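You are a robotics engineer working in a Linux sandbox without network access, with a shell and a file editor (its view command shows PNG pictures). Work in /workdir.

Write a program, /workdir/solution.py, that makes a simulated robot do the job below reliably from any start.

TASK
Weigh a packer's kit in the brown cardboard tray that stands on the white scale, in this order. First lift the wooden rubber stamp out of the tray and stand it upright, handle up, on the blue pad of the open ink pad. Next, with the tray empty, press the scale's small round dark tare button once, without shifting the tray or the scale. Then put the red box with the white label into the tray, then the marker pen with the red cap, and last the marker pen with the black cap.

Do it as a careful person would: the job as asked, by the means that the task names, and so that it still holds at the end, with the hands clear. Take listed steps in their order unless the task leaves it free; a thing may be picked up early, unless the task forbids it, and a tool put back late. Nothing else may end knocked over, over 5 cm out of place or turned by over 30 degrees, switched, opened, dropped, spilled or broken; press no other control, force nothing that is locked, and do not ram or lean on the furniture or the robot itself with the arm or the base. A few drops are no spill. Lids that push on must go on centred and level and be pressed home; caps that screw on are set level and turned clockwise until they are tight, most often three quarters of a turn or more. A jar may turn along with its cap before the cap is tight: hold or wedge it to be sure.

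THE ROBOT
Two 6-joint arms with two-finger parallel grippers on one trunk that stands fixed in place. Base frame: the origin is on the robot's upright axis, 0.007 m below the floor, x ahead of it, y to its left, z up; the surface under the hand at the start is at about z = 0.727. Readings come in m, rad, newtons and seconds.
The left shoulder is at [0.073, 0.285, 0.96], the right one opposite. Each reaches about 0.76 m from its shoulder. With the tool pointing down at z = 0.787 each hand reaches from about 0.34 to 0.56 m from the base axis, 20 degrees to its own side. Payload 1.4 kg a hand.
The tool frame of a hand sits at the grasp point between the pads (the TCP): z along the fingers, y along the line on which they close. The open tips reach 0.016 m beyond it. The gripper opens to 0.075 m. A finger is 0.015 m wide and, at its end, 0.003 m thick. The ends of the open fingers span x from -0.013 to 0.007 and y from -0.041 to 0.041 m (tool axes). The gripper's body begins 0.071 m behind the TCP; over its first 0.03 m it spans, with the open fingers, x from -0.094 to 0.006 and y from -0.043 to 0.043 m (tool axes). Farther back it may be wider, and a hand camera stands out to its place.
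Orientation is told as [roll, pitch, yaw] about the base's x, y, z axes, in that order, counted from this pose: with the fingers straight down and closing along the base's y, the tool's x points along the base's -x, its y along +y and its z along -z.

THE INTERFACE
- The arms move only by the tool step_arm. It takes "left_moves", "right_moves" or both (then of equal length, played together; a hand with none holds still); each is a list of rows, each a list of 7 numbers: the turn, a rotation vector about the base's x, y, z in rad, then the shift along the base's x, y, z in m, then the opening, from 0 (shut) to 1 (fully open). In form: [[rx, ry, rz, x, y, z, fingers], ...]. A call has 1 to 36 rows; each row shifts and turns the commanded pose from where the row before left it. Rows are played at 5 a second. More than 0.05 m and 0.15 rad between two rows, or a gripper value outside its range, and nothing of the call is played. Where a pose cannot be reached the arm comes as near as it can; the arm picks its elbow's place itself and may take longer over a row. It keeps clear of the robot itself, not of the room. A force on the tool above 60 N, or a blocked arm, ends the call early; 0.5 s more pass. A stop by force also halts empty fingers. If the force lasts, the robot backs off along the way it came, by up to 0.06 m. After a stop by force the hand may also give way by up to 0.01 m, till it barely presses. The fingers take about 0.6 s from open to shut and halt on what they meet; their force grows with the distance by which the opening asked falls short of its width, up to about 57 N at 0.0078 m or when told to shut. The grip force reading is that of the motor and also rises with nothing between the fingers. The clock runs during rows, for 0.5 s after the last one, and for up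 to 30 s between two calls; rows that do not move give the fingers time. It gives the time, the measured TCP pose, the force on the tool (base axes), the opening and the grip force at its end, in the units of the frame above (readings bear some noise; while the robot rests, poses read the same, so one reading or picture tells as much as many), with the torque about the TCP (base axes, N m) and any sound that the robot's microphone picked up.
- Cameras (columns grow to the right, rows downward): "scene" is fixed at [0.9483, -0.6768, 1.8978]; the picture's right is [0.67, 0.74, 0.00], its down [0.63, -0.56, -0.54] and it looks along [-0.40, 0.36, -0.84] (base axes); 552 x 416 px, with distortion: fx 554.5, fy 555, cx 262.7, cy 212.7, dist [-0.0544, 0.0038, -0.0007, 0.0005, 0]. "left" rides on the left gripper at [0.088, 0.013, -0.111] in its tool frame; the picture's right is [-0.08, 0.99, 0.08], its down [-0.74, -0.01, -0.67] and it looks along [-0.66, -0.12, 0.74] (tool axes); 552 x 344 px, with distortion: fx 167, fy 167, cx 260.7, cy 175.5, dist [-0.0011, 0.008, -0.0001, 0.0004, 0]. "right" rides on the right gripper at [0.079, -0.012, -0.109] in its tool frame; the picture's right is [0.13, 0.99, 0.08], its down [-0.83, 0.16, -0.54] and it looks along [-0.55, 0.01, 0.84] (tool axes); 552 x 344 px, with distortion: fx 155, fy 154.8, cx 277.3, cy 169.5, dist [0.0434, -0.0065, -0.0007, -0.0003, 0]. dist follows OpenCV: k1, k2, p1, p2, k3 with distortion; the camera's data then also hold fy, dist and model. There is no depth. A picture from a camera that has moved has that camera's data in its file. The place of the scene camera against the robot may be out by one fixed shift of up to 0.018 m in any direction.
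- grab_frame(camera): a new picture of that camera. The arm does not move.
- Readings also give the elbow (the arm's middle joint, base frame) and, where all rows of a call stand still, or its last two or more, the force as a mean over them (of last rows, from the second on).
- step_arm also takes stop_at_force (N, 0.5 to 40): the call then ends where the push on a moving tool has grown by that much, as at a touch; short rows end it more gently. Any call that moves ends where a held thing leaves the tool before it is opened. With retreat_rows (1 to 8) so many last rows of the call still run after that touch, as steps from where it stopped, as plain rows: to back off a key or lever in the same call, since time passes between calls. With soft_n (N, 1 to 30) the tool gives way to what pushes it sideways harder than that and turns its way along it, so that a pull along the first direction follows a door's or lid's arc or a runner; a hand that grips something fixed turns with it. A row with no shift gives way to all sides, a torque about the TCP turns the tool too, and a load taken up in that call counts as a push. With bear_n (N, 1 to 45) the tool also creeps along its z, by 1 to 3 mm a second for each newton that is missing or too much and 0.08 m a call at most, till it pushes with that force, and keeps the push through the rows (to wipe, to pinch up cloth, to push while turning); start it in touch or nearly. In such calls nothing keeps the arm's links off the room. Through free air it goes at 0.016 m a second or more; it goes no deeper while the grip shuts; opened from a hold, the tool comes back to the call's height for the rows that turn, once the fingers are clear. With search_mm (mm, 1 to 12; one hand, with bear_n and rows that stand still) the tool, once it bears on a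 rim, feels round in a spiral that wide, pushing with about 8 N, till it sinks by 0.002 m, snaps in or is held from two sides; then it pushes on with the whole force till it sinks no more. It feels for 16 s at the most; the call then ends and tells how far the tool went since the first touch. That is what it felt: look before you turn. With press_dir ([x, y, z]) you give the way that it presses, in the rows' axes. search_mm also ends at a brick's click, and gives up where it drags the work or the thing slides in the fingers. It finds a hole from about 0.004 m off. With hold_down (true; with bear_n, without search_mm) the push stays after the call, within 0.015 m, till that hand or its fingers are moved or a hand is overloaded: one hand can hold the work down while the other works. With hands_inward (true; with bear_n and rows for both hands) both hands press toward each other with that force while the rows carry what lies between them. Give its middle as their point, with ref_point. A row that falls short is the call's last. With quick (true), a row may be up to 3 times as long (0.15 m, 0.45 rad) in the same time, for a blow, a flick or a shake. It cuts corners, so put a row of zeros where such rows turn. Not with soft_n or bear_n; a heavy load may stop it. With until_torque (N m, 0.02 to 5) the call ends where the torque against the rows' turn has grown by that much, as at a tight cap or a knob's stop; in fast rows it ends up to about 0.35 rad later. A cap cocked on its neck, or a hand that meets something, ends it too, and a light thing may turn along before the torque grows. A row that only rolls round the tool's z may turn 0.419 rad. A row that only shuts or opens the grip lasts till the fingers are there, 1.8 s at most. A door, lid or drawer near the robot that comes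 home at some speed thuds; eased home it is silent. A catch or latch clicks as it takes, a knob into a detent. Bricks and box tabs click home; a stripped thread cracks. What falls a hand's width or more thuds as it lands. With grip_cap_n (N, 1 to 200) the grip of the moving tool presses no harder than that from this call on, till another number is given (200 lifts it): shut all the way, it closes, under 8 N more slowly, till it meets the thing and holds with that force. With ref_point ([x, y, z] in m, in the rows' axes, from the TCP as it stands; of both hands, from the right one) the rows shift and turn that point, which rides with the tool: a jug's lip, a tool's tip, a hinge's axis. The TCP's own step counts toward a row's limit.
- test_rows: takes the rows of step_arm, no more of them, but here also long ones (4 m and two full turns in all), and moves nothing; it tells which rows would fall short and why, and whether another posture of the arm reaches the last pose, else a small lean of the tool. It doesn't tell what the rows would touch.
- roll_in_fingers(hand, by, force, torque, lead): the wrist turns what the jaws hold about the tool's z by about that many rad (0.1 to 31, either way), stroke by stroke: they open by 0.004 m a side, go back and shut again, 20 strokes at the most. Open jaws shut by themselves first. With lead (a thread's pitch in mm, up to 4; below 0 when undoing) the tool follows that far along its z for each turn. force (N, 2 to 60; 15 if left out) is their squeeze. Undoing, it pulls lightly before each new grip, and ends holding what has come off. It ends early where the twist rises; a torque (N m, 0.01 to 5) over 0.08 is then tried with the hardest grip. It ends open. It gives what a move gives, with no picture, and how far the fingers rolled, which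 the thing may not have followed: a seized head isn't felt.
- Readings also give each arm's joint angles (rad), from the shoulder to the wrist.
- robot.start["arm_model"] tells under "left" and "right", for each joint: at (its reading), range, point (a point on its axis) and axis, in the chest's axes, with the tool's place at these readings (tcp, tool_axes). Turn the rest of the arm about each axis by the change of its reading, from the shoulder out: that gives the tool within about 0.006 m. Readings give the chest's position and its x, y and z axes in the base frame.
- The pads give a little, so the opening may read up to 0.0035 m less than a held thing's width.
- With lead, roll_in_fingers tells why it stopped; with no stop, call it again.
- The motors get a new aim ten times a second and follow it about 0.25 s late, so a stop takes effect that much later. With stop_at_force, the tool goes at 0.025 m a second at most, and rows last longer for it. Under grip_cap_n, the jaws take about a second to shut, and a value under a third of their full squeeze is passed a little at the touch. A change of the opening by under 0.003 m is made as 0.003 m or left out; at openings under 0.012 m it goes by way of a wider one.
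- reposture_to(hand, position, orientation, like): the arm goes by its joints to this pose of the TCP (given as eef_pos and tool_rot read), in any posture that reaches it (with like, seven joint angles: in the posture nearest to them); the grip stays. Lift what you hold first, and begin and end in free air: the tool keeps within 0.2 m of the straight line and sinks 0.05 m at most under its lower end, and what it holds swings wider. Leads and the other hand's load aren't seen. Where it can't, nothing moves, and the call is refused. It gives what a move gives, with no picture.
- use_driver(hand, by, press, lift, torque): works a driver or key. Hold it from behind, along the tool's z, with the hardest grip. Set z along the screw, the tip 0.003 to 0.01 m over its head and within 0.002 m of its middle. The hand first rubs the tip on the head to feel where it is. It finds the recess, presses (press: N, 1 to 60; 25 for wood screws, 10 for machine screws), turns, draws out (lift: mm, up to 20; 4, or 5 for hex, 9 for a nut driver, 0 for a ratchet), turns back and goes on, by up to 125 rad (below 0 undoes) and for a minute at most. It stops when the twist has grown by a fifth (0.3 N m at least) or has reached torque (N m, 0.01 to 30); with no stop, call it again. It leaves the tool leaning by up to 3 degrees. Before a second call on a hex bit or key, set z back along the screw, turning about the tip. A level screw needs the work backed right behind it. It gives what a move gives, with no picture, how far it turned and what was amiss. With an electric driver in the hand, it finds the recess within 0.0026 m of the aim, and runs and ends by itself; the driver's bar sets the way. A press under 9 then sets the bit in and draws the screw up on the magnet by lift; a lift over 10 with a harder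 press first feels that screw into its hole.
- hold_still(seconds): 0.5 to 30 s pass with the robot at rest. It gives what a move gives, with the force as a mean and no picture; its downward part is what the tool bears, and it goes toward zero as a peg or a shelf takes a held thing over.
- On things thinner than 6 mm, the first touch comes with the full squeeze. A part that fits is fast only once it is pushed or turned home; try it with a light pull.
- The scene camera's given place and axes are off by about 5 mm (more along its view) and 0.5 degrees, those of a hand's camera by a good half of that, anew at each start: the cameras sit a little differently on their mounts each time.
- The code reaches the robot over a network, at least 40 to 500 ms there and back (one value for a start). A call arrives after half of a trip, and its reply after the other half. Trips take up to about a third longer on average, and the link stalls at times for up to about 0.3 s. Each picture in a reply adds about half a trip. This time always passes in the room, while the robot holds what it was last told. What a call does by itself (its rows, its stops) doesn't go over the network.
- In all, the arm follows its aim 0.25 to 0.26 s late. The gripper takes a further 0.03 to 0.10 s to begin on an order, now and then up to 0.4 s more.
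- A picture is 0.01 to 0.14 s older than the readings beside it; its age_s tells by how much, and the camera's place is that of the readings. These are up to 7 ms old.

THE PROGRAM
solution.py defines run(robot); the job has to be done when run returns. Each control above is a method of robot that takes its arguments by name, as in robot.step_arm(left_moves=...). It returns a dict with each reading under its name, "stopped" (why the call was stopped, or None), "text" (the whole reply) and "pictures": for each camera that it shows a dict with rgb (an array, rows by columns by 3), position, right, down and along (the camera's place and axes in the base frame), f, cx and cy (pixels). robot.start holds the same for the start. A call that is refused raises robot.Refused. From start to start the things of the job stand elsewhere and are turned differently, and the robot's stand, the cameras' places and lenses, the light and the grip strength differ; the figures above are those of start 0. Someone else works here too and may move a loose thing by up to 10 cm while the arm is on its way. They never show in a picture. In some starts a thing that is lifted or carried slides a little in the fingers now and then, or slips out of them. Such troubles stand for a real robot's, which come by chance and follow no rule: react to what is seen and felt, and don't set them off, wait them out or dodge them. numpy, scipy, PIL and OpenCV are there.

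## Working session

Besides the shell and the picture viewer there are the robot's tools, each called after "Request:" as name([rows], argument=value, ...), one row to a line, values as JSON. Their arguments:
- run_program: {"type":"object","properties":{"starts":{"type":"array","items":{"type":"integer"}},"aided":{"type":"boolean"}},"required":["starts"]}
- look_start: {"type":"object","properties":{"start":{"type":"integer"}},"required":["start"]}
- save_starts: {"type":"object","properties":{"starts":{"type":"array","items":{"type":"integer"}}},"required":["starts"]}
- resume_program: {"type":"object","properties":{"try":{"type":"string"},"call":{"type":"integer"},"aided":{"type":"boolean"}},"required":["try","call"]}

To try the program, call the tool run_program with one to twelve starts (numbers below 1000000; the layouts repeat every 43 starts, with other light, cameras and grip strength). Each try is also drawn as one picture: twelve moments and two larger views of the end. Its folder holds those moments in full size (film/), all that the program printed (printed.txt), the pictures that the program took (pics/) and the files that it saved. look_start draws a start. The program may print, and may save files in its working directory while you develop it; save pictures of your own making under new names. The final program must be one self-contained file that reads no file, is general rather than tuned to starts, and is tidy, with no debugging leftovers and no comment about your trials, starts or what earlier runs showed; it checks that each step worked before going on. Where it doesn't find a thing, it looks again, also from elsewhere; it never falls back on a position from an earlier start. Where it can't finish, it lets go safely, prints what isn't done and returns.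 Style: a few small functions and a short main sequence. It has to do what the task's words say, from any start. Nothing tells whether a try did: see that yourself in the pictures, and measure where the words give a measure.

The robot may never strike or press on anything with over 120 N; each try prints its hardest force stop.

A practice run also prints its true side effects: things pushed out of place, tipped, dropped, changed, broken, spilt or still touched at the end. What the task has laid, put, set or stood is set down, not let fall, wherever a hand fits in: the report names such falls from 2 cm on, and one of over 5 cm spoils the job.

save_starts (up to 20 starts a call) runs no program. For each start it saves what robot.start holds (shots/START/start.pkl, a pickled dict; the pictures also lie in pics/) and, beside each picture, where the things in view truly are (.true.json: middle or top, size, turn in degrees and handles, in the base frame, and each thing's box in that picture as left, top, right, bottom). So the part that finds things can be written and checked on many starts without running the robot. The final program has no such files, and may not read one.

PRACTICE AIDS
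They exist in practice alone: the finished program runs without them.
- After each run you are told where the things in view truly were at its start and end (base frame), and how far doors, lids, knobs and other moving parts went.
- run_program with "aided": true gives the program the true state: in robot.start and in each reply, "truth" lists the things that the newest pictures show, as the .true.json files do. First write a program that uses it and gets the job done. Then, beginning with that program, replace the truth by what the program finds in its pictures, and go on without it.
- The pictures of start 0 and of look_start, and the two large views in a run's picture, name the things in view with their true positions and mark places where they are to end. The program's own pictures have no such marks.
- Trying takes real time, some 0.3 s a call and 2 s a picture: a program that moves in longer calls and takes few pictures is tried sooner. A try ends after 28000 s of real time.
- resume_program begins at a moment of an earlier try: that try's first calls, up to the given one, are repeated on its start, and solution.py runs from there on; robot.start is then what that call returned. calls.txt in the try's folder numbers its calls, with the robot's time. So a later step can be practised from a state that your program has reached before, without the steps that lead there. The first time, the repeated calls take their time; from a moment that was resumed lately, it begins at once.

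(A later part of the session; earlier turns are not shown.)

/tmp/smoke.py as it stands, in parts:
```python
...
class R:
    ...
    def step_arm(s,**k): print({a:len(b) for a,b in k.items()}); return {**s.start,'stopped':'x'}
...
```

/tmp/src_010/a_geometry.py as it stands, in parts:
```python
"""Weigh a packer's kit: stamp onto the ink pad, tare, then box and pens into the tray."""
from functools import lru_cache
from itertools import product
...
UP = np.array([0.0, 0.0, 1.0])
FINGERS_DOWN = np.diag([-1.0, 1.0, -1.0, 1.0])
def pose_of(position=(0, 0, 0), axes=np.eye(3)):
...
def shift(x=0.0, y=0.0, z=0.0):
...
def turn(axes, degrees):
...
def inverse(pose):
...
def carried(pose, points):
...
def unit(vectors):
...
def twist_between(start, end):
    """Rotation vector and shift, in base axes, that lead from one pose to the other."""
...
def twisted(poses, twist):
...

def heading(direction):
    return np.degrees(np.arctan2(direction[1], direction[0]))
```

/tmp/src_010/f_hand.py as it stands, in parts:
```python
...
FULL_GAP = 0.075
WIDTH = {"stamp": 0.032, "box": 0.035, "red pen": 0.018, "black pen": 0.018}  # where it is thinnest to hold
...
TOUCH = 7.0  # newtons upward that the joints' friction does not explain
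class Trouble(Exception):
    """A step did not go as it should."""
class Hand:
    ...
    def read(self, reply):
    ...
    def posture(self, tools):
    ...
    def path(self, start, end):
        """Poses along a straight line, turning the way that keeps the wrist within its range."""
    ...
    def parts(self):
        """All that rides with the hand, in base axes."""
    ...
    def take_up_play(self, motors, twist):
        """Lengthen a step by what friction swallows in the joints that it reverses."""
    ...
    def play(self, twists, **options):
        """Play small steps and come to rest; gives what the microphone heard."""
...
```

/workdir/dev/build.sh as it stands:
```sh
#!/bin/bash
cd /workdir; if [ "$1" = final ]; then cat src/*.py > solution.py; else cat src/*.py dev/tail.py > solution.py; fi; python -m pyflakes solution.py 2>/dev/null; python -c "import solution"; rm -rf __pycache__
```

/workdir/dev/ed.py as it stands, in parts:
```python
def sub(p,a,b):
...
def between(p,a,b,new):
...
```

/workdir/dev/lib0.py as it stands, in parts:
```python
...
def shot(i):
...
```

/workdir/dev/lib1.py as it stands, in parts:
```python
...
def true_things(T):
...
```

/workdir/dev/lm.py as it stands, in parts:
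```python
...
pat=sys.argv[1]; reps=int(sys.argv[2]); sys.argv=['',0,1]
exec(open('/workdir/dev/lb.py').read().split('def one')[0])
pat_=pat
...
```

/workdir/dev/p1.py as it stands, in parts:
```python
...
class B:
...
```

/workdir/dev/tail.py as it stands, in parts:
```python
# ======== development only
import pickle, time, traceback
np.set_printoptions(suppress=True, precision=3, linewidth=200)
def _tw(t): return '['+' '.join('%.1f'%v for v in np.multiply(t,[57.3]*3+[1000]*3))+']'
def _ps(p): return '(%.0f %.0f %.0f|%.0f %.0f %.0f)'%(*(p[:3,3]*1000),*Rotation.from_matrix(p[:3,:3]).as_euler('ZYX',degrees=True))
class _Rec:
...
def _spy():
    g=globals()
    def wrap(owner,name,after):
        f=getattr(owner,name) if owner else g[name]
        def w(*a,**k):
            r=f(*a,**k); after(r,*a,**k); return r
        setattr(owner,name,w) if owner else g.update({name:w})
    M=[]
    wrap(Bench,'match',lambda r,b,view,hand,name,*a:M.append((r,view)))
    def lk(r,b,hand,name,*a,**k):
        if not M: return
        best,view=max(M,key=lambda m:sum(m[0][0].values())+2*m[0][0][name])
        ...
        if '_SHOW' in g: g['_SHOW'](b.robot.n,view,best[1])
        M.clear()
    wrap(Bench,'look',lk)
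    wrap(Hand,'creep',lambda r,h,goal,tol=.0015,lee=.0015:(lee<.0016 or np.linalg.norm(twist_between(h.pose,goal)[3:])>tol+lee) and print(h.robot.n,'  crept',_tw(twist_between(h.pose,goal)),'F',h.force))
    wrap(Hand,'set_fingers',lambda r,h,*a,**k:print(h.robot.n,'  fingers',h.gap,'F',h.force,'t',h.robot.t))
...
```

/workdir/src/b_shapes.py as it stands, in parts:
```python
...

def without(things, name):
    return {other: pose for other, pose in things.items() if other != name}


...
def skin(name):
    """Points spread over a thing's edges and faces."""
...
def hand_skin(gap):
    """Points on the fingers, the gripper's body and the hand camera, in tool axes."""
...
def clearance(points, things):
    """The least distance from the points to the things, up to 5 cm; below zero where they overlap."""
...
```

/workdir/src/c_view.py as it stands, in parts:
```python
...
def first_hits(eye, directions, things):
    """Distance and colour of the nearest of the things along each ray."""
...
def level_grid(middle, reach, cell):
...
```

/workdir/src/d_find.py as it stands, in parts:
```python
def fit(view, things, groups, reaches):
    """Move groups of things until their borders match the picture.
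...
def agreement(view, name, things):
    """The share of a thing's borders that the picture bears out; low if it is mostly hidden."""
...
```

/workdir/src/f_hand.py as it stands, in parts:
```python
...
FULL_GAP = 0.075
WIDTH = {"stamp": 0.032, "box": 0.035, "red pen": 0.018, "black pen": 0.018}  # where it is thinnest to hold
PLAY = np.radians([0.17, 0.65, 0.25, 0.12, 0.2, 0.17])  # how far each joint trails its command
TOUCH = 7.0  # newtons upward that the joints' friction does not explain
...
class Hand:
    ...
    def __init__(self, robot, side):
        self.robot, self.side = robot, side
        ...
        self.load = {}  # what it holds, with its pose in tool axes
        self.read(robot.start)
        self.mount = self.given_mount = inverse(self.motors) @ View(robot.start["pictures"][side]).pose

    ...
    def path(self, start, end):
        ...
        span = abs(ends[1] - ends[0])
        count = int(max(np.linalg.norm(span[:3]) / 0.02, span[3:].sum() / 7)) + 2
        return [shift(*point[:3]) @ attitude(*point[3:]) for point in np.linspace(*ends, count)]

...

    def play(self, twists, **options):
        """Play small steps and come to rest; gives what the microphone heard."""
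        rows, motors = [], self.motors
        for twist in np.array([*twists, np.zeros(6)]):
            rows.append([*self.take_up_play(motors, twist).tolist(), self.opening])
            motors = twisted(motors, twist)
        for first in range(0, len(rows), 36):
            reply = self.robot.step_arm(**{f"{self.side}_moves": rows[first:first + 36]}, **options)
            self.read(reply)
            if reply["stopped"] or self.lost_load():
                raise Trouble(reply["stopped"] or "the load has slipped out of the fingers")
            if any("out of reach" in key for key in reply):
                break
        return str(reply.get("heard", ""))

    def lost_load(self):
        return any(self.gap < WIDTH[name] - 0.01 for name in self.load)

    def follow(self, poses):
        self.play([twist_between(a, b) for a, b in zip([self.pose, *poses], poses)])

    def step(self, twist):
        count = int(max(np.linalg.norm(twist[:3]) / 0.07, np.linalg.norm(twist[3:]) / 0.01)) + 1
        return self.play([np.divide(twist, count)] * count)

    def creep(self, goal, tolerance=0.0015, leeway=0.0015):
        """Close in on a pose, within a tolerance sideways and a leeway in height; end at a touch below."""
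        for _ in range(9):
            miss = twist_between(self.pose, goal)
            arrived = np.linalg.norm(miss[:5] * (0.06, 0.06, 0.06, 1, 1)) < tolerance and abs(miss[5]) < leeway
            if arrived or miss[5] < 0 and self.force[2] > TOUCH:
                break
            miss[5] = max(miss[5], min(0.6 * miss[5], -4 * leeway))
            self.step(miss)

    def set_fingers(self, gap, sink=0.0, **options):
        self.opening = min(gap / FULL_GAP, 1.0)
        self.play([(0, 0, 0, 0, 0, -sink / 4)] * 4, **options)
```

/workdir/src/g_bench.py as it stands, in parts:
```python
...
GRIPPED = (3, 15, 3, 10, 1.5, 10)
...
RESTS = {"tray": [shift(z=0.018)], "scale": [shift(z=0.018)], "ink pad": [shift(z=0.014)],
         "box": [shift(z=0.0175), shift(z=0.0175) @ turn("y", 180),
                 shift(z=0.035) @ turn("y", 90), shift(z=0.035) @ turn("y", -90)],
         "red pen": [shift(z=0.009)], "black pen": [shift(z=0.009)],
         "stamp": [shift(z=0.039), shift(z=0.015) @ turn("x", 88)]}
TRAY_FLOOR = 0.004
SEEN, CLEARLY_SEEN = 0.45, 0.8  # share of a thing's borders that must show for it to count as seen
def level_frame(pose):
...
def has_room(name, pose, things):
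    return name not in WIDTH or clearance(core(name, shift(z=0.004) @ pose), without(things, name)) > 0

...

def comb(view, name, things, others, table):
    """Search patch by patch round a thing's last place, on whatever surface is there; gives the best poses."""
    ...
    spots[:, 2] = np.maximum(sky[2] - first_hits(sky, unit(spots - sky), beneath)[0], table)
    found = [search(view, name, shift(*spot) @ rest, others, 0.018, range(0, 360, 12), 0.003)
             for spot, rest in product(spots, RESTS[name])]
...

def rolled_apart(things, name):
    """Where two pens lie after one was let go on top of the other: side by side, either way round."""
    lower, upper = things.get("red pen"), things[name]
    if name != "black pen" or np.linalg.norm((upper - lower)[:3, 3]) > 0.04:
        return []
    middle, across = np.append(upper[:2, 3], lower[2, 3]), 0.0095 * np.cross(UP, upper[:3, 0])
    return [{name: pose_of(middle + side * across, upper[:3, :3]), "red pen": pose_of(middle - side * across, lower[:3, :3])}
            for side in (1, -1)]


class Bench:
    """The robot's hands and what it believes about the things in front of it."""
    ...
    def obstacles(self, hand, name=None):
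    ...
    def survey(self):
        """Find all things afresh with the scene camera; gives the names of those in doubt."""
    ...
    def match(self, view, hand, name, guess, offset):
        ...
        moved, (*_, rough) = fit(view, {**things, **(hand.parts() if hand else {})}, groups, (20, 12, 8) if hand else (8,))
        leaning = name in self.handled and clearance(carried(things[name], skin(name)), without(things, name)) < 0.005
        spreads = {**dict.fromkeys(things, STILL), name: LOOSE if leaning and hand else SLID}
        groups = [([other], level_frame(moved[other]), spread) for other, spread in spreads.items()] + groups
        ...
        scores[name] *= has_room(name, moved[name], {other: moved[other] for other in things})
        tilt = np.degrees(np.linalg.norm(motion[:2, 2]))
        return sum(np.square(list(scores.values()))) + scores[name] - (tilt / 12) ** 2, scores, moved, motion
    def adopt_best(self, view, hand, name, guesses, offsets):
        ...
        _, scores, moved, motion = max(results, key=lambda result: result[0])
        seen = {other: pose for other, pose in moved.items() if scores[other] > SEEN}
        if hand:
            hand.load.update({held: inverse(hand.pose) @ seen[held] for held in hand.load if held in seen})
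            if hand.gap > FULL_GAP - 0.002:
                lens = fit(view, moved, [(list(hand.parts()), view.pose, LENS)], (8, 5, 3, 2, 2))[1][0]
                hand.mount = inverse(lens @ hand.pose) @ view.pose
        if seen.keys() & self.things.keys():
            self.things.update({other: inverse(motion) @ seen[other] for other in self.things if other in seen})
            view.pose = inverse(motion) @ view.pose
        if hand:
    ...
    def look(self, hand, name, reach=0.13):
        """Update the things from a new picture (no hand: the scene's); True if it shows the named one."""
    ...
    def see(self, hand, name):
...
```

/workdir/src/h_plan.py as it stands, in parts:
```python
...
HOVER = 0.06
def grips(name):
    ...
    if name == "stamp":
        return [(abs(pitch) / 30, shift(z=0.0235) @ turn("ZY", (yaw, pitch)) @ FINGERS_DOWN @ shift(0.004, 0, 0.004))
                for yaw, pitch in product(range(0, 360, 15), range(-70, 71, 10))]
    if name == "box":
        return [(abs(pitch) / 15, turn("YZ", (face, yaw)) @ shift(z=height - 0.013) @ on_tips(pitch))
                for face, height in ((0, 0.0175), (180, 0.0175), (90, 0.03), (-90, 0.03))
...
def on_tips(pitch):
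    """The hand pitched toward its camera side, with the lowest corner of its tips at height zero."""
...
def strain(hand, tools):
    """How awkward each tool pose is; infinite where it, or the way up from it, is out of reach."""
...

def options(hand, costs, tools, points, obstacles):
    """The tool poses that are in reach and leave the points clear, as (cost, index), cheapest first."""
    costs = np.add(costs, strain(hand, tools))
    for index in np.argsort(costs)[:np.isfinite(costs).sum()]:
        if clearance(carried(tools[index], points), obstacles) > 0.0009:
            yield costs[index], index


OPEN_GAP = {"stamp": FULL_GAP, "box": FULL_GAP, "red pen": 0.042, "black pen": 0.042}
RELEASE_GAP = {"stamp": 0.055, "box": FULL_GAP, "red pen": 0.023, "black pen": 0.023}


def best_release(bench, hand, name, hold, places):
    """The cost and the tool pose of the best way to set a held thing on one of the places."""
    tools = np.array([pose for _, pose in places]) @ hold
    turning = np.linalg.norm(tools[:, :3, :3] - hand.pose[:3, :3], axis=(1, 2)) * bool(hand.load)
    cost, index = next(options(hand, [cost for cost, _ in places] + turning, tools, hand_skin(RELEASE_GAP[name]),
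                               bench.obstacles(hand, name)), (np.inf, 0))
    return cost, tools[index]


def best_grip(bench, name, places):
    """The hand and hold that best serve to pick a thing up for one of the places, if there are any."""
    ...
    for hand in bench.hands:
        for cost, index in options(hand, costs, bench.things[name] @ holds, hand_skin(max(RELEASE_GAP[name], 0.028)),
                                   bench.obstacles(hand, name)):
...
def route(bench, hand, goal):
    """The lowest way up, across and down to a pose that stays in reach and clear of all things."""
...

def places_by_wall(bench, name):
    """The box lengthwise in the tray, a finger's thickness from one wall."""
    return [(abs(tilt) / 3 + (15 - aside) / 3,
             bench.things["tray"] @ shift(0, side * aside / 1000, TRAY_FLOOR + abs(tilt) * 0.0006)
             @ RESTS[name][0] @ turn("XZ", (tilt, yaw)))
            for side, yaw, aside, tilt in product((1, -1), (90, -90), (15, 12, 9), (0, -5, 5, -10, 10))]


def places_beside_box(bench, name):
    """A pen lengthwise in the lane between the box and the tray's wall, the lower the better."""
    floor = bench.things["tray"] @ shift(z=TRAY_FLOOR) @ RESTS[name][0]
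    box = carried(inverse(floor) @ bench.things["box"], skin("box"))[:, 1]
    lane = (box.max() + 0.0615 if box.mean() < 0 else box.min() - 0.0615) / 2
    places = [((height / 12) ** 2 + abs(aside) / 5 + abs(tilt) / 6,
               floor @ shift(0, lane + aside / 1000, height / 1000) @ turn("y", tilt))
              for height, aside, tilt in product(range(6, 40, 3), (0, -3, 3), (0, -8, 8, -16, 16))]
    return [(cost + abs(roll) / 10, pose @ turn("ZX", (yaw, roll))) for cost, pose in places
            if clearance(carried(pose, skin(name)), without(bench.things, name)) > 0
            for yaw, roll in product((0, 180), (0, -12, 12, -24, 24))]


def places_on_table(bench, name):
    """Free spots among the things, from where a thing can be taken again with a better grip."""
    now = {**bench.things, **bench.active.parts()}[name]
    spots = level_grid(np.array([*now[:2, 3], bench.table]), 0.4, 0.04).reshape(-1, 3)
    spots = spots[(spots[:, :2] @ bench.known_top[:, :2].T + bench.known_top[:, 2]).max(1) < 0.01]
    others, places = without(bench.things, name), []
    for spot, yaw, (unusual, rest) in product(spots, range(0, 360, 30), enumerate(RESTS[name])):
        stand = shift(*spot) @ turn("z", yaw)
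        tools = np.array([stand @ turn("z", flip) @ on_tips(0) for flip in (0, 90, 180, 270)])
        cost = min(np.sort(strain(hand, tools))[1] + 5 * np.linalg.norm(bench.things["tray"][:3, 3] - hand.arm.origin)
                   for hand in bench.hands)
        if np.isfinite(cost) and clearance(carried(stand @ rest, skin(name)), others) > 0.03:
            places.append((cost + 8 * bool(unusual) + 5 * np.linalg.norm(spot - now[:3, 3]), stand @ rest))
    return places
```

```bash
cd /workdir; export OMP_NUM_THREADS=1 OPENBLAS_NUM_THREADS=1; cat > /tmp/e.py <<'E'
import sys; sys.path.insert(0,'/workdir/dev')
from ed import *
between('src/a_geometry.py','\n\ndef heading',None,'')
# ---- hand
sub('src/f_hand.py','''WIDTH = {"stamp": 0.032, "box": 0.035, "red pen": 0.018, "black pen": 0.018}  # where it is thinnest to hold
''','')
sub('src/f_hand.py','span[3:].sum() / 7','span[3:].sum() / 6')
sub('src/f_hand.py','''        self.read(robot.start)
''','''        self.held_gap, self.heard = 0.0, ""
        self.read(robot.start)
''')
sub('src/f_hand.py','''@ FINGERS_DOWN

    @property''','''@ FINGERS_DOWN
        self.heard += str(reply.get("heard") or "")

    @property''')
between('src/f_hand.py','    def play(',None,'''    def play(self, twists, **options):
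        """Play small steps and come to rest."""
        rows, motors = [], self.motors
        for twist in np.array([*twists, np.zeros(6)]):
            row = self.take_up_play(motors, twist)
            row /= max(np.linalg.norm(row[:3]) / 0.149, np.linalg.norm(row[3:]) / 0.049, 1)
            rows.append([*row.tolist(), self.opening])
            motors = twisted(motors, twist)
        for first in range(0, len(rows), 36):
            reply = self.robot.step_arm(**{f"{self.side}_moves": rows[first:first + 36]}, **options)
            self.read(reply)
            if reply["stopped"] or self.load and self.gap < self.held_gap - 0.006:
                raise Trouble(reply["stopped"] or "the load is slipping out of the fingers")
            if any("out of reach" in key for key in reply):
                break

    def follow(self, poses):
        self.play([twist_between(a, b) for a, b in zip([self.pose, *poses], poses)])

    def step(self, twist):
        count = int(max(np.linalg.norm(twist[:3]) / 0.07, np.linalg.norm(twist[3:]) / 0.01)) + 1
        self.play([np.divide(twist, count)] * count)

    def creep(self, goal, tolerance=0.0015, leeway=0.0015):
        """Close in on a pose, within a tolerance sideways and a leeway in height; end at a touch below."""
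        for _ in range(9):
            miss = twist_between(self.pose, goal)
            arrived = np.linalg.norm(miss[:5] * (0.06, 0.06, 0.06, 1, 1)) < tolerance and abs(miss[5]) < leeway
            if arrived or miss[5] < 0 and self.force[2] > TOUCH:
                break
            miss[5] = max(miss[5], min(0.6 * miss[5], -4 * leeway))
            self.step(miss)

    def set_fingers(self, gap, sink=0.0, **options):
        self.opening = min(gap / FULL_GAP, 1.0)
        self.play([(0, 0, 0, 0, 0, -sink / 4)] * 4, **options)
        self.wait_for_fingers()

    def wait_for_fingers(self):
        for _ in range(10):
            gap = self.gap
            self.read(self.robot.hold_still(seconds=0.5))
            if abs(self.gap - gap) < 0.0005:
                break
''')
# ---- bench
sub('src/b_shapes.py','''

def without''','''TO_CARRY = ("stamp", "box", "red pen", "black pen")


def without''')
sub('src/d_find.py','in WIDTH','in TO_CARRY'); sub('src/g_bench.py','in WIDTH','in TO_CARRY'); sub('dev/lm.py','in WIDTH','in TO_CARRY')
sub('src/g_bench.py','''shift(z=0.015) @ turn("x", 88)]}''','''shift(z=0.015) @ turn("x", 88), shift(z=0.023) @ turn("y", 106)]}''')
between('src/g_bench.py','def comb(','    found = [search','''def surface_under(spot, things, table):
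    """The point on which a thing would come to lie at a spot; pens roll aside."""
    firm = {name: pose for name, pose in things.items() if "pen" not in name}
    sky = np.append(spot[:2], table + 1)
    rays = unit(level_grid(-UP, 0.005, 0.005).reshape(-1, 3))
    return sky - UP * min(np.median(first_hits(sky, rays, firm)[0]), 1)


def settled(name, pose, things, table):
    """The pose in which a thing comes to rest if it is let go, and does not tumble."""
    rest = max(RESTS[name], key=lambda rest: rest[2, :3] @ pose[2, :3])
    (a, b), (c, d) = (pose @ inverse(rest))[:2, :2]
    return shift(*surface_under(pose[:3, 3], things, table)) @ turn("z", np.degrees(np.arctan2(c - b, a + d))) @ rest


def comb(view, name, things, others, table):
    """Search patch by patch round a thing's last place, on whatever surface is there; gives the best poses."""
    spots = [surface_under(spot, without(things, name), table)
             for spot in level_grid(things[name][:3, 3], 0.06, 0.03).reshape(-1, 3)]
''')
between('src/g_bench.py','def rolled_apart','class Bench','''def rolled_apart(things, name):
    """Where the pens lie after the black one was let go on the red one: side by side, either way round."""
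    red, black = things.get("red pen"), things.get("black pen")
    if name != "black pen" or np.linalg.norm((black - red)[:2, 3]) > 0.03:
        return []
    aside = 0.0095 * np.cross(UP, black[:3, 0])
    return [{name: shift(*offset) @ black, "red pen": pose_of(black[:3, 3] - offset, red[:3, :3])}
            for offset in (aside, -aside)]


''')
sub('src/g_bench.py','''        leaning = name in self.handled and clearance(carried(things[name], skin(name)), without(things, name)) < 0.005
''','''        raised = carried(shift(z=0.006) @ things[name], skin(name))
        leaning = name in self.handled and clearance(raised, without(things, name)) < 0.005
''')
sub('src/g_bench.py','''        tilt = np.degrees''','''        scores[name] *= 0.8 if np.linalg.norm((moved[name] - motion @ self.things[name])[:3, 3]) > 0.025 else 1
        tilt = np.degrees''')
sub('src/g_bench.py','''        seen = {other: pose for other, pose in moved.items() if scores[other] > SEEN}
        if hand:
            hand.load.update({held: inverse(hand.pose) @ seen[held] for held in hand.load if held in seen})
            if hand.gap''','''        seen = {other: inverse(motion) @ moved[other] for other in self.things if scores[other] > SEEN}
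        if hand:
            hand.load = {held: inverse(hand.pose) @ refit_load(view, hand, held, moved) for held in hand.load}
            if hand.gap''')
sub('src/g_bench.py','''        if seen.keys() & self.things.keys():
            self.things.update({other: inverse(motion) @ seen[other] for other in self.things if other in seen})
''','''        if seen:
            self.things.update(seen)
''')
sub('src/g_bench.py','class Bench:','''def refit_load(view, hand, name, things):
    """Where a held thing is, allowing that it may have slid or swung in the fingers."""
    believed, score = hand.parts()[name], agreement(view, name, things)
    choices = [(SEEN, believed), (score, things[name])]
    for swing, slide in product(range(-80, 81, 20), (0, -0.012, 0.012)) if score < 0.6 else ():
        guess = hand.pose @ turn("y", swing) @ shift(slide, 0, 0.003) @ hand.load[name]
        moved = fit(view, {**things, name: guess}, [([name], hand.pose, GRIPPED)], (16, 10, 6, 4, 3, 2))[0]
        choices.append((agreement(view, name, moved) - 0.1, moved[name]))
    return max(choices, key=lambda choice: choice[0])[1]


class Bench:''')
# ---- plan
between('src/h_plan.py','''        return [(abs(pitch) / 30, shift(z=0.0235)''','    if name == "box"','''        return [(abs(pitch) / 30 + 3 * (depth < 0),
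                 shift(z=0.0235) @ turn("ZY", (yaw, pitch)) @ FINGERS_DOWN @ shift(max(depth, 0), 0, depth))
                for yaw, pitch, depth in product(range(0, 360, 15), range(-70, 71, 10), (0.004, -0.005))]
''')
between('src/h_plan.py','def options','OPEN_GAP','''def options(hand, costs, tools, points, obstacles):
    """The tool poses that are in reach and leave the points clear, as (cost, index), cheapest first."""
    costs = np.add(costs, strain(hand, tools))
    for index in np.argsort(costs)[:np.isfinite(costs).sum()]:
        if clearance(carried(tools[index], points), obstacles) > 0.0009:
            yield costs[index], index


def best_pose(bench, name, choices, points):
    """The hand and the pose, of several (cost, pose) in a thing's axes, that go together best."""
    costs, poses = zip(*choices)
    offers = [(*next(options(hand, costs, bench.things[name] @ poses, points, bench.obstacles(hand)), (np.inf, 0)), hand)
              for hand in bench.hands]
    cost, index, hand = min(offers, key=lambda offer: offer[0])
    if np.isinf(cost):
        raise Trouble(f"no hand reaches the {name}")
    return hand, poses[index]


''')
sub('src/h_plan.py','''RELEASE_GAP = {''','''NARROW_GAP = {"stamp": 0.048, "box": FULL_GAP, "red pen": 0.028, "black pen": 0.028}
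RELEASE_GAP = {''')
sub('src/h_plan.py','hand_skin(max(RELEASE_GAP[name], 0.028))','hand_skin(NARROW_GAP[name])')
sub('src/h_plan.py','''    tools = np.array([pose for _, pose in places]) @ hold
''','''    if not places:
        return np.inf, None
    tools = np.array([pose for _, pose in places]) @ hold
''')
between('src/h_plan.py','def places_by_wall',None,'''def places_by_wall(bench, name):
    """The box lengthwise in the tray, a finger's thickness from one wall."""
    return [(abs(tilt) / 3 + (15 - aside) / 3,
             bench.things["tray"] @ shift(0, side * aside / 1000, TRAY_FLOOR + abs(tilt) * 0.0006)
             @ turn("XZ", (tilt, yaw)) @ rest)
            for side, yaw, aside, tilt in product((1, -1), (90, -90), (15, 12, 9), (0, -5, 5, -10, 10))
            for rest in RESTS[name]]


def places_beside_box(bench, name):
    """A pen lengthwise in the lane between the box and the tray's wall, the lower the better."""
    floor = bench.things["tray"] @ shift(z=TRAY_FLOOR) @ RESTS[name][0]
    box = carried(inverse(floor) @ bench.things["box"], skin("box"))[:, 1]
    lane = np.clip((box.max() + 0.0615 if box.mean() < 0 else box.min() - 0.0615) / 2, -0.046, 0.046)
    places = [((height / 12) ** 2 + abs(aside) / 5 + abs(tilt) / 6,
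               floor @ shift(0, lane + aside / 1000, height / 1000) @ turn("y", tilt))
              for height, aside, tilt in product(range(6, 40, 3), (0, -3, 3), (0, -8, 8, -16, 16))]
    return [(cost + abs(roll) / 10, pose @ turn("ZX", (yaw, roll))) for cost, pose in places
            if clearance(carried(pose, skin(name)), without(bench.things, name)) > 0
            for yaw, roll in product((0, 180), (0, -12, 12, -24, 24))]


def places_on_table(bench, name):
    """Free spots among the things, from where a thing can be taken again with a better grip."""
    now = {**bench.things, **bench.active.parts()}[name][:3, 3]
    spots = level_grid(np.append(now[:2], bench.table), 0.4, 0.03).reshape(-1, 3)
    spots = spots[(spots[:, :2] @ bench.known_top[:, :2].T + bench.known_top[:, 2]).max(1) < 0.01]
    stands = np.array([shift(*spot) @ turn("z", yaw) for spot, yaw in product(spots, range(0, 360, 30))])
    tools = stands[:, None] @ [turn("z", yaw) @ on_tips(0) for yaw in (0, 90, 180, 270)]
    costs = np.min([np.sort(strain(hand, tools))[:, 1] + 5 * np.linalg.norm(bench.things["tray"][:3, 3] - hand.arm.origin)
                    for hand in bench.hands], 0) + 5 * np.linalg.norm(stands[:, :3, 3] - now, axis=1)
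    return [(cost + 8 * (rest is not RESTS[name][0]), stand @ rest)
            for cost, stand in zip(costs, stands) if np.isfinite(cost) for rest in RESTS[name]
            if clearance(carried(stand @ rest, skin(name)), without(bench.things, name)) > 0.03]
''')
E
python /tmp/e.py; cat > src/i_job.py <<'E'


# ---------------------------------------------------------------- the steps of the job

GOALS = {"stamp": (places_on_pad, "ink pad"), "box": (places_by_wall, "tray"),
         "red pen": (places_beside_box, "tray"), "black pen": (places_beside_box, "tray")}
SQUEEZE = {"stamp": 25, "box": 6, "red pen": 14, "black pen": 14}  # newtons; the box is a light carton
WIDTHS = {"stamp": (0.03,), "box": (0.069, 0.034), "red pen": (0.017,), "black pen": (0.017,)}
BUTTON = shift(-0.056, 0.112, 0.002)
TRIES = 7


def park(bench, *hands):
    for hand in hands:
        rest = shift(0.29, 0.46 if hand.side == "left" else -0.46, bench.table + 0.25) @ FINGERS_DOWN
        if np.linalg.norm((rest - hand.pose)[:3, 3]) > 0.05:
            hand.follow(route(bench, hand, rest))


def travel(bench, hand, goal):
    park(bench, *(other for other in bench.hands if other is not hand))
    bench.active = hand
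    if not hand.load and hand.opening < 1:
        hand.set_fingers(FULL_GAP, grip_cap_n=200)
    hand.follow(route(bench, hand, goal))
    hand.creep(goal, 0.01, 0.015)


def look_from_above(bench, name):
    back_to_level = inverse(bench.things[name]) @ level_frame(bench.things[name])
    choices = [(abs(pitch) / 15, back_to_level @ turn("z", yaw) @ on_tips(pitch) @ shift(-0.03, 0, -0.12))
               for yaw, pitch in product(range(0, 360, 30), range(-15, 61, 15))]
    hand, pose = best_pose(bench, name, choices, hand_skin(FULL_GAP))
    travel(bench, hand, bench.things[name] @ pose)
    return bench.look(hand, name, 0.2)


def find(bench, name):
    """Look for a thing from the working hand, from straight above, and with the scene camera."""
    if bench.look(bench.active, name) or look_from_above(bench, name):
        return
    park(bench, *bench.hands)
    if not any(bench.look(camera, name, 0.5) for camera in (None, *bench.hands)):
        raise Trouble(f"the {name} is not to be seen")


def take_stock(bench):
    if bench.survey():
        park(bench, *bench.hands)
        for name in bench.survey():
            find(bench, name)
    for hand in bench.hands:
        bench.look(hand, "tray")


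def hover_over(bench, name):
    """Bring the best hand over a thing, choosing again if the thing turns out to lie elsewhere."""
    for _ in range(4):
        planned = bench.things[name]
        grip = best_grip(bench, name, GOALS[name][0](bench, name)) or best_grip(bench, name, places_on_table(bench, name))
        if not grip:
            raise Trouble(f"no hand can take the {name}")
        hand, hold = grip
        travel(bench, hand, shift(z=HOVER + 0.02) @ planned @ hold)
        bench.see(hand, name)
        change = abs(twist_between(planned, bench.things[name]))
        if change[:3].max() < 0.2 and change[3:].max() < 0.02 and np.isfinite(strain(hand, bench.things[name] @ hold)):
            return hand, hold
    raise Trouble(f"the {name} does not stay in place")


def straddle(hand, grasp):
    """The box barely fits: lower one finger beside it, lean on it, then bring the other one down."""
    tip = shift(0, FULL_GAP / 2, 0.016)
    tilted = grasp @ tip @ turn("x", 11) @ inverse(tip)
    outward = grasp[:3, 1]
    hand.creep(shift(*(0.006 * outward + 0.025 * UP)) @ tilted, 0.003, 0.005)
    hand.creep(shift(*(0.006 * outward + 0.005 * UP)) @ tilted, 0.003, 0.002)
    hand.creep(shift(*(-0.005 * outward + 0.005 * UP)) @ tilted, 0.002, 0.002)
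    return shift(*(-0.007 * outward)) @ grasp


def pick(bench, name):
    hand, hold = hover_over(bench, name)
    grasp, others = bench.things[name] @ hold, without(bench.things, name)
    hand.opening = max([gap for gap in np.linspace(NARROW_GAP[name], OPEN_GAP[name], 5)
                        if clearance(carried(grasp, hand_skin(gap)), others) > 0.003], default=NARROW_GAP[name]) / FULL_GAP
    hand.creep(shift(z=0.035) @ grasp, 0.004, 0.005)
    bench.see(hand, name)
    grasp = bench.things[name] @ hold
    if (abs(twist_between(hand.pose, grasp)) > (0.25, 0.25, 0.25, 0.012, 0.012, 0.06)).any():
        raise Trouble(f"the {name} has moved")
    sink = max(bench.table + 0.001 - carried(grasp, hand_skin(hand.gap))[:, 2].min(), 0)
    bench.handled.add(name)
    hand.creep(straddle(hand, grasp) if name == "box" else shift(z=sink) @ grasp, 0.002)
    if (hand.pose - grasp)[2, 3] > sink + 0.007:
        raise Trouble(f"the fingers did not get down round the {name}")
    hand.set_fingers(0, sink, grip_cap_n=SQUEEZE[name])
    if min(abs(hand.gap - width) for width in WIDTHS[name]) > 0.005:
        raise Trouble(f"the fingers missed the {name}")
    hand.load, hand.held_gap = {name: inverse(hand.pose) @ bench.things.pop(name)}, hand.gap
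    hand.load[name][1, 3] = 0
    hand.step((0, 0, 0, 0, 0, 0.03))
    return hand


def let_go(bench, hand, gap):
    for name, hold in hand.load.items():
        bench.things[name] = settled(name, hand.pose @ hold, bench.things, bench.table)
    hand.load = {}
    hand.set_fingers(gap)
    start = hand.pose
    for height in (0.012, 0.03, HOVER):
        if hand.posture(shift(z=height) @ start)[1] > 0:
            hand.creep(shift(z=height) @ start, 0.008, 0.008)


def put(bench, hand, places, support=None):
    """Set the held thing down, looking again at it and at its place on the way down."""
    name, = hand.load

    def release_pose():
        cost, tool = best_release(bench, hand, name, inverse(hand.load[name]), places(bench, name))
        if np.isinf(cost):
            raise Trouble(f"the {name} cannot be set down as it is held")
        return tool

    goal, seen = release_pose(), not support
    for height in (HOVER + 0.01, 0.054, 0.034, 0.015):
        if height > HOVER or np.linalg.norm(twist_between(hand.pose, goal)[:5] * (0.1, 0.1, 0.1, 1, 1)) > 0.03:
            travel(bench, hand, shift(z=HOVER + 0.01) @ goal)
        if height < HOVER:
            hand.creep(shift(z=height) @ goal, 0.002, 0.004)
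        seen |= bench.look(hand, support or "tray")
        if not seen:
            raise Trouble(f"the {hand.side} hand's camera does not show the {support}")
        goal = release_pose()
    hand.creep(shift(z=-0.002) @ goal, 0.002)
    let_go(bench, hand, RELEASE_GAP[name])


def free_hand(bench):
    """Set down on the table whatever the working hand still holds, and lift the hand clear."""
    hand = bench.active
    hand.wait_for_fingers()
    hand.held_gap = hand.gap
    if hand.load and hand.gap > 0.008:
        spots = places_on_table(bench, *hand.load)
        try:
            return put(bench, hand, lambda *_: spots)
        except Trouble as trouble:
            print(f"Lowering the load where it is: {trouble}")
            hand.held_gap = 0
            hand.wait_for_fingers()
        for _ in range(30):
            if hand.load and hand.gap > 0.008 and hand.force[2] < TOUCH:
                hand.step((0, 0, 0, 0, 0, -0.006))
    let_go(bench, hand, hand.gap + 0.015)


def has_arrived(bench, name):
    local = inverse(bench.things[GOALS[name][1]]) @ bench.things[name]
    extent = abs(carried(local, skin(name))).max(0)
    if name == "stamp":
        return local[2, 2] > 0.98 and (extent < (0.05, 0.031, 0.088)).all()
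    return (extent[:2] < (0.078, 0.068)).all() and local[2, 3] < 0.052


def bring(bench, name):
    """Take a thing to its place and see that it is there, trying again after a miss or a slip."""
    for _ in range(TRIES):
        try:
            put(bench, pick(bench, name), *GOALS[name])
        except Trouble as trouble:
            print(f"While bringing the {name}: {trouble}")
            free_hand(bench)
        find(bench, name)
        if has_arrived(bench, name):
            return
    raise Trouble(f"the {name} has not got to the {GOALS[name][1]}")


def press_tare(bench):
    """Press the button with shut fingers, a little deeper at each step, until it clicks."""
    choices = [(abs(pitch) / 15 + abs(side) / 8, BUTTON @ shift(z=0.005) @ turn("ZX", (yaw, side)) @ on_tips(pitch))
               for yaw, side, pitch in product(range(0, 360, 15), (0, -10, 10, -20, 20), (0, 10, 20, 30))]
    stout = np.vstack([hand_skin(0.02) + (x, 0, -0.006) for x in (-0.022, 0.008)])
    hand, pose = best_pose(bench, "scale", choices, stout[stout[:, 2] < -0.01])
    hand.heard = ""
    for _ in range(3):
        travel(bench, hand, shift(z=HOVER + 0.015) @ bench.things["scale"] @ pose)
        bench.see(hand, "scale")
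        hand.set_fingers(0, grip_cap_n=10)
        hand.creep(shift(z=0.02) @ bench.things["scale"] @ pose, 0.003, 0.005)
        bench.see(hand, "scale")
        hand.creep(bench.things["scale"] @ pose)
        for _ in range(16):
            if "click" not in hand.heard and hand.force[2] < 2 * TOUCH:
                hand.step((0, 0, 0, 0, 0, -0.002))
        hand.creep(shift(z=HOVER) @ hand.pose, 0.01, 0.01)
        if "click" in hand.heard:
            return
    raise Trouble("the tare button did not click")


def check_all(bench):
    """With the hands clear, see that each thing is still in its place."""
    for name in GOALS:
        park(bench, *bench.hands)
        if bench.look(None, name) and not has_arrived(bench, name):
            if look_from_above(bench, name) and not has_arrived(bench, name):
                bring(bench, name)


def run(robot):
    bench = Bench(robot)
    steps = {"find the things": lambda: take_stock(bench),
             "stand the stamp on the ink pad": lambda: bring(bench, "stamp"),
             "press the tare button": lambda: press_tare(bench),
             "put the box into the tray": lambda: bring(bench, "box"),
             "put the red pen into the tray": lambda: bring(bench, "red pen"),
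             "put the black pen into the tray": lambda: bring(bench, "black pen"),
             "check the result": lambda: check_all(bench)}
    try:
        for label in list(steps):
            steps[label]()
            del steps[label]
    except (Trouble, robot.Refused) as trouble:
        print(f"Giving up: {trouble}")
        with suppress(Trouble, robot.Refused):
            free_hand(bench)
    with suppress(Trouble, robot.Refused):
        park(bench, *bench.hands)
    print("Not done: " + "; ".join(steps) if steps else "Done.")
E
sed -i 's/^from functools import lru_cache/from contextlib import suppress\nfrom functools import lru_cache/' src/a_geometry.py
python - <<'E'
import sys; sys.path.insert(0,'/workdir/dev')
from ed import *
between('dev/tail.py',"    M=[]\n","    wrap(Bench,'look',lk)",'''    M=[]; B=[]
    wrap(Bench,'match',lambda r,b,view,hand,name,*a:M.append((r,copy.copy(view))))
    def ab(r,*a):
        best=max(M,key=lambda m:m[0][0]); B.append((*best,'%d/%d'%([m is best for m in M].index(True),len(M)))); M.clear()
    wrap(Bench,'adopt_best',ab)
    def lk(r,b,hand,name,*a,**k):
        best,view,_=B[-1]
        print(b.robot.n,'look',hand and hand.side,name,r,*[x[2] for x in B],' '.join('%s%.2f'%(k[:3],v) for k,v in best[1].items() if v>0.1 and k[:3]!='fin'),_ps(b.things[name]),hand and 'err'+_tw(hand.error),*[_ps(p) for p in (hand.load.values() if hand else ())])
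        if '_SHOW' in g: g['_SHOW'](b.robot.n,view,best[2])
        B.clear()
''')
sub('dev/tail.py','import pickle,','import copy, pickle,')
E
dev/build.sh; cat /tmp/smoke.py; cat dev/p1.py
```

```text
import sys; sys.path.insert(0,'/workdir'); sys.dont_write_bytecode=True
import pickle,solution
class R:
    Refused=KeyError; start=pickle.load(open('/workdir/shots/%s/start.pkl'%sys.argv[1],'rb'))
    def grab_frame(s,camera): return s.start
    def step_arm(s,**k): print({a:len(b) for a,b in k.items()}); return {**s.start,'stopped':'x'}
solution.run(R())
from lib1 import *
import time,types
class B:
    def obstacles(s,hand,name): return {**{n:p for n,p in s.things.items() if n!=name},'table':shift(z=s.table-.004),'trunk':shift(z=.96)}
for i in range(int(sys.argv[1]),int(sys.argv[2])):
    s,T=shot(i); b=B(); b.things=true_things(T); b.table=T['box']['foot_top_z'][0]; R=types.SimpleNamespace(start=s)
    b.things['tray']=b.things['scale'].copy()
    for n in ('red pen','black pen'): b.things[n][2,3]=b.table+.009
    b.hands=[Hand(R,h) for h in ('left','right')]; t0=time.time()
    def d(n,pl):
        r=plan(b,n,pl)
        if r is None: return f'{n[:3]} NONE'.ljust(40)+'|'
        h,g,p,c1,c2=r; a1,r1=h.posture(b.things[n]@g); a2,r2=h.posture(p@g); q=inverse(b.things['tray'])@p
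        o='%s %s %.1f+%.1f r%.2f %.2f'%(n[:3],h.side[0],c1,c2,r1,r2)
        if 'pen' in n: o+=' h%.0f t%.0f x%.0f s%.0f'%(q[2,3]*1000-13,np.degrees(q[2,0]),g[0,3]*1000,np.degrees(np.arcsin(abs(g[2,1]))))
        if n=='box': o+=' y%.0f t%.0f p%.0f'%(q[1,3]*1000,np.degrees(q[2,0]),-np.degrees(np.arcsin(g[2,0])))
        b.things[n]=p if 'pen' not in n else b.things['tray']@shift(0,q[1,3],.013)
        return o.replace(', ',',')+'|'
    o=d('stamp',places_on_pad(b,'stamp')); keep=dict(b.things)
    for k in (0,):
        b.things=dict(keep)
        print(i,o[:13],d('box',places_by_wall(b,'box')),d('red pen',places_beside_box(b,'red pen')),d('black pen',places_beside_box(b,'black pen')),'%.0fs'%(time.time()-t0))
```

```bash
cd /workdir; export OMP_NUM_THREADS=1 OPENBLAS_NUM_THREADS=1; sed -i 's/(x, 0, -0.006) for x in (-0.022, 0.008)/(x, 0, 0.007) for x in (-0.012, 0.008)/' src/i_job.py; cat > dev/p1.py <<'E'
from lib1 import *
import time,types
from multiprocessing import Pool
class Stop(Exception): pass
def one(i):
    s,T=shot(i); b=Bench(types.SimpleNamespace(start=s)); b.things=true_things(T); b.table=T['box']['foot_top_z'][0]
    b.things['tray']=b.things['scale'].copy(); b.known_top=ConvexHull([p[:2,3] for p in b.things.values()]).equations
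    for n in ('red pen','black pen'): b.things[n][2,3]=b.table+.009
    t0=time.time()
    def d(n,depth=0):
        pl=GOALS[n][0](b,n); r=best_grip(b,n,pl); via=r is None
        if via: pl=places_on_table(b,n); r=best_grip(b,n,pl)
        if r is None or depth>2: return f'{n[:3]} NONE|'
        h,g=r; c2,tool=best_release(b,h,n,g,pl); p=tool@inverse(g); r1=h.posture(b.things[n]@g)[1]; q=inverse(b.things['tray'])@p
        o='%s %s %.0f r%.2f'%(n[:3],h.side[0],c2,r1)
        if 'pen' in n: o+=' h%.0f t%.0f x%.0f s%.0f'%(q[2,3]*1000-13,np.degrees(q[2,0]),g[0,3]*1000,np.degrees(np.arcsin(abs(g[2,1]))))
        if n=='box': o+=' y%.0f t%.0f p%.0f'%(q[1,3]*1000,np.degrees(q[2,0]),-np.degrees(np.arcsin(g[2,0])))
        b.things[n]=settled(n,p,without(b.things,n),b.table)
        return o+' VIA '+d(n,depth+1) if via else o+'|'
    o=d('stamp')
    def tr(b,h,goal): raise Stop(h.side[0]+str(Rotation.from_matrix((inverse(b.things['scale'])@goal@FINGERS_DOWN)[:3,:3]).as_euler('ZYX',degrees=True).round().astype(int)))
    globals()['travel']=tr
    try: press_tare(b)
    except Exception as e: o+=str(e)
    return ' '.join([str(i),o,d('box'),d('red pen'),d('black pen'),'%.0fs'%(time.time()-t0)])
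for l in Pool(2).imap(one,range(int(sys.argv[1]),int(sys.argv[2]))): print(l)
E
cd dev; python p1.py 0 43
```

```text
0 sta r 1 r0.68|'types.SimpleNamespace' object has no attribute 'step_arm' box r 1 r0.64 y15 t0 p-0| red r 2 r0.24 h9 t0 x0 s12| bla r 5 r0.24 h21 t0 x0 s34| 2s
1 sta l 1 r0.65|'types.SimpleNamespace' object has no attribute 'step_arm' box r 1 r0.73 y15 t0 p-0| red r 2 r0.84 h15 t-0 x-1 s0| bla l 3 r0.70 h18 t0 x0 s0| 3s
2 sta l 1 r0.64|'types.SimpleNamespace' object has no attribute 'step_arm' box r 1 r0.61 y15 t0 p-0| red r 3 r0.18 h12 t0 x2 s12| bla l 3 r0.87 h18 t0 x0 s0| 2s
3 sta l 1 r0.62|'types.SimpleNamespace' object has no attribute 'step_arm' box r 1 r0.70 y15 t0 p-0| red r 3 r0.47 h15 t-0 x-1 s0| bla l 3 r0.68 h18 t0 x0 s0| 1s
4 sta r 1 r0.85|'types.SimpleNamespace' object has no attribute 'step_arm' box r 1 r0.80 y15 t0 p-0| red r 2 r0.28 h9 t-0 x1 s12| bla l 4 r0.27 h21 t-0 x25 s12| 1s
5 sta l 0 r0.84|'types.SimpleNamespace' object has no attribute 'step_arm' box r 1 r0.58 y15 t0 p-0| red r 3 r0.52 h18 t0 x-2 s0| bla l 4 r0.46 h21 t-0 x-4 s0| 1s
6 sta l 1 r0.63|'types.SimpleNamespace' object has no attribute 'step_arm' box r 1 r0.80 y15 t0 p-0| red r 3 r0.24 h9 t-0 x-0 s24| bla l 5 r0.17 h21 t-0 x5 s12| 2s
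7 sta l 1 r0.56|'types.SimpleNamespace' object has no attribute 'step_arm' box r 1 r0.84 y15 t0 p-0| red r 2 r0.58 h9 t-0 x-0 s12| bla l 3 r0.62 h18 t0 x0 s12| 1s
8 sta l 0 r0.73|'types.SimpleNamespace' object has no attribute 'step_arm' box r 1 r0.88 y15 t-0 p15| red r 2 r0.53 h9 t-0 x1 s12| bla l 4 r0.48 h21 t0 x-5 s0| 2s
9 sta r 1 r0.61|'types.SimpleNamespace' object has no attribute 'step_arm' box r 1 r0.58 y15 t0 p-0| red r 2 r0.16 h9 t0 x0 s12| bla r 3 r0.13 h18 t0 x0 s12| 1s
10 sta l 0 r0.71|'types.SimpleNamespace' object has no attribute 'step_arm' box r 2 r0.51 y15 t-0 p35| red r 4 r0.81 h15 t-0 x5 s12| bla l 4 r0.09 h18 t0 x4 s24| 2s
11 sta r 1 r0.67|'types.SimpleNamespace' object has no attribute 'step_arm' box r 2 r0.52 y12 t0 p-15| red r 3 r0.39 h18 t0 x20 s0| bla r 5 r0.43 h24 t0 x-2 s0| 4s
12 sta r 1 r0.87|'types.SimpleNamespace' object has no attribute 'step_arm' box r 1 r0.54 y15 t0 p20| red r 2 r0.61 h12 t0 x2 s12| bla l 7 r0.33 h21 t0 x-25 s12| 1s
13 sta r 1 r0.84|'types.SimpleNamespace' object has no attribute 'step_arm' box r 1 r0.60 y15 t0 p-0| red r 4 r0.30 h18 t-0 x2 s12| bla l 6 r0.31 h24 t0 x1 s34| 2s
14 sta l 1 r0.76|'types.SimpleNamespace' object has no attribute 'step_arm' box l 1 r0.52 y15 t0 p-0| red l 3 r0.93 h12 t0 x-2 s12| bla l 4 r0.16 h18 t0 x0 s24| 1s
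15 sta l 1 r0.70|'types.SimpleNamespace' object has no attribute 'step_arm' box l 3 r0.30 y-13 t5 p-25| red r 3 r0.64 h18 t0 x1 s0| bla NONE| 3s
16 sta l 1 r0.42|'types.SimpleNamespace' object has no attribute 'step_arm' box r 3 r0.52 y-13 t5 p-20| red r 3 r0.63 h18 t0 x1 s0| bla l 4 r0.68 h21 t0 x-2 s0| 2s
17 sta l 1 r0.49|'types.SimpleNamespace' object has no attribute 'step_arm' box r 1 r0.73 y15 t0 p-0| red r 2 r0.40 h9 t0 x0 s12| bla r 3 r0.34 h18 t-0 x-0 s12| 1s
18 sta r 1 r0.67|'types.SimpleNamespace' object has no attribute 'step_arm' box r 1 r0.50 y15 t0 p-0| red r 3 r0.29 h18 t0 x-2 s0| bla l 4 r0.61 h21 t0 x-5 s0| 2s
19 sta l 0 r0.62|'types.SimpleNamespace' object has no attribute 'step_arm' box r 1 r0.60 y15 t-0 p15| red r 4 r0.41 h21 t-0 x5 s0| bla l 6 r0.32 h18 t-0 x22 s24| 1s
20 sta l 0 r0.78|'types.SimpleNamespace' object has no attribute 'step_arm' box r 1 r0.62 y15 t0 p-0| red r 2 r0.62 h15 t0 x-1 s0| bla l 3 r0.80 h18 t-0 x-4 s0| 1s
21 sta r 1 r0.71|'types.SimpleNamespace' object has no attribute 'step_arm' box r 1 r0.47 y15 t0 p-0| red r 2 r0.45 h15 t0 x-4 s0| bla l 4 r0.88 h18 t0 x2 s12| 1s
22 sta r 1 r0.93|'types.SimpleNamespace' object has no attribute 'step_arm' box r 1 r0.68 y15 t0 p20| red r 3 r0.58 h15 t-0 x5 s12| bla l 4 r0.10 h18 t0 x22 s24| 2s
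23 sta r 1 r0.81|'types.SimpleNamespace' object has no attribute 'step_arm' box r 1 r0.56 y15 t0 p-0| red r 2 r0.66 h9 t0 x-1 s12| bla l 4 r0.94 h18 t0 x-2 s0| 1s
24 sta l 1 r0.37|'types.SimpleNamespace' object has no attribute 'step_arm' box r 1 r0.48 y15 t-0 p10| red r 3 r0.57 h15 t0 x1 s0| bla l 4 r0.38 h18 t0 x-5 s12| 1s
25 sta l 0 r0.74|'types.SimpleNamespace' object has no attribute 'step_arm' box r 2 r0.55 y15 t-0 p25| red r 3 r0.84 h12 t0 x-2 s12| bla l 3 r0.40 h18 t0 x-2 s12| 5s
26 sta l 1 r0.63|'types.SimpleNamespace' object has no attribute 'step_arm' box l 1 r0.32 y15 t0 p-0| red r 3 r0.75 h12 t0 x2 s12| bla l 3 r0.94 h18 t0 x-2 s0| 3s
27 sta r 1 r0.52|'types.SimpleNamespace' object has no attribute 'step_arm' box r 1 r0.73 y15 t0 p-0| red r 3 r0.50 h9 t0 x-1 s12| bla r 4 r0.58 h18 t0 x0 s24| 1s
28 sta l 1 r0.48|'types.SimpleNamespace' object has no attribute 'step_arm' box r 2 r0.80 y15 t0 p-10| red r 6 r0.19 h12 t8 x50 s12| bla l 6 r0.25 h21 t0 x50 s12| 1s
29 sta l 1 r0.29|'types.SimpleNamespace' object has no attribute 'step_arm' box r 1 r0.38 y15 t-0 p10| red r 4 r0.39 h18 t0 x2 s12| bla l 3 r0.44 h18 t0 x2 s12| 1s
30 sta l 1 r0.61|'types.SimpleNamespace' object has no attribute 'step_arm' box r 3 r0.63 y15 t-0 p35| red r 4 r0.11 h12 t8 x50 s24| bla l 4 r0.20 h18 t-0 x-2 s24| 1s
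31 sta l 1 r0.66|'types.SimpleNamespace' object has no attribute 'step_arm' box r 1 r0.83 y15 t0 p-0| red r 3 r0.60 h18 t-0 x2 s0| bla l 3 r0.51 h18 t0 x-2 s12| 1s
32 sta l 1 r0.59|'types.SimpleNamespace' object has no attribute 'step_arm' box r 2 r0.88 y15 t0 p20| red r 4 r0.28 h9 t-0 x-2 s24| bla l 3 r0.35 h18 t0 x-2 s0| 2s
33 sta l 1 r0.74|'types.SimpleNamespace' object has no attribute 'step_arm' box r 1 r0.64 y15 t0 p20| red r 3 r0.54 h15 t0 x1 s0| bla l 5 r0.12 h18 t0 x-25 s12| 2s
34 sta l 1 r0.40|'types.SimpleNamespace' object has no attribute 'step_arm' box r 1 r0.62 y15 t0 p-0| red r 3 r0.23 h9 t-0 x2 s24| bla r 5 r0.12 h18 t-0 x-50 s24| 2s
35 sta l 1 r0.60|'types.SimpleNamespace' object has no attribute 'step_arm' box r 2 r0.57 y15 t-0 p25| red r 5 r0.05 h15 t-8 x-50 s34| bla l 5 r0.10 h18 t0 x20 s24| 2s
36 sta r 1 r0.71|'types.SimpleNamespace' object has no attribute 'step_arm' box r 1 r0.53 y15 t0 p-0| red r 2 r0.08 h9 t0 x0 s12| bla l 5 r0.11 h18 t-0 x-50 s24| 1s
37 sta l 1 r0.62|'types.SimpleNamespace' object has no attribute 'step_arm' box r 1 r0.74 y15 t0 p-0| red r 2 r0.62 h15 t0 x1 s0| bla l 4 r0.49 h21 t0 x-4 s0| 1s
38 sta l 0 r0.67|'types.SimpleNamespace' object has no attribute 'step_arm' box l 1 r0.31 y-15 t-0 p25| red r 5 r0.43 h21 t0 x-1 s12| bla l 3 r0.40 h18 t-0 x1 s12| 6s
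39 sta l 1 r0.52|'types.SimpleNamespace' object has no attribute 'step_arm' box r 1 r0.52 y15 t-0 p25| red r 3 r0.52 h9 t0 x-1 s12| bla l 4 r0.27 h21 t-0 x25 s0| 1s
40 sta l 1 r0.56|'types.SimpleNamespace' object has no attribute 'step_arm' box r 1 r0.53 y15 t0 p-0| red r 3 r0.53 h18 t-0 x2 s0| bla r 3 r0.26 h18 t-0 x47 s0| 1s
41 sta r 1 r0.75|'types.SimpleNamespace' object has no attribute 'step_arm' box r 1 r0.55 y15 t0 p-0| red r 2 r0.40 h12 t0 x-4 s12| bla r 4 r0.18 h21 t-0 x1 s12| 2s
42 sta r 1 r0.72|'types.SimpleNamespace' object has no attribute 'step_arm' box r 1 r0.45 y15 t0 p-0| red r 2 r0.27 h12 t0 x0 s0| bla r 3 r0.47 h18 t0 x-2 s12| 2s
```

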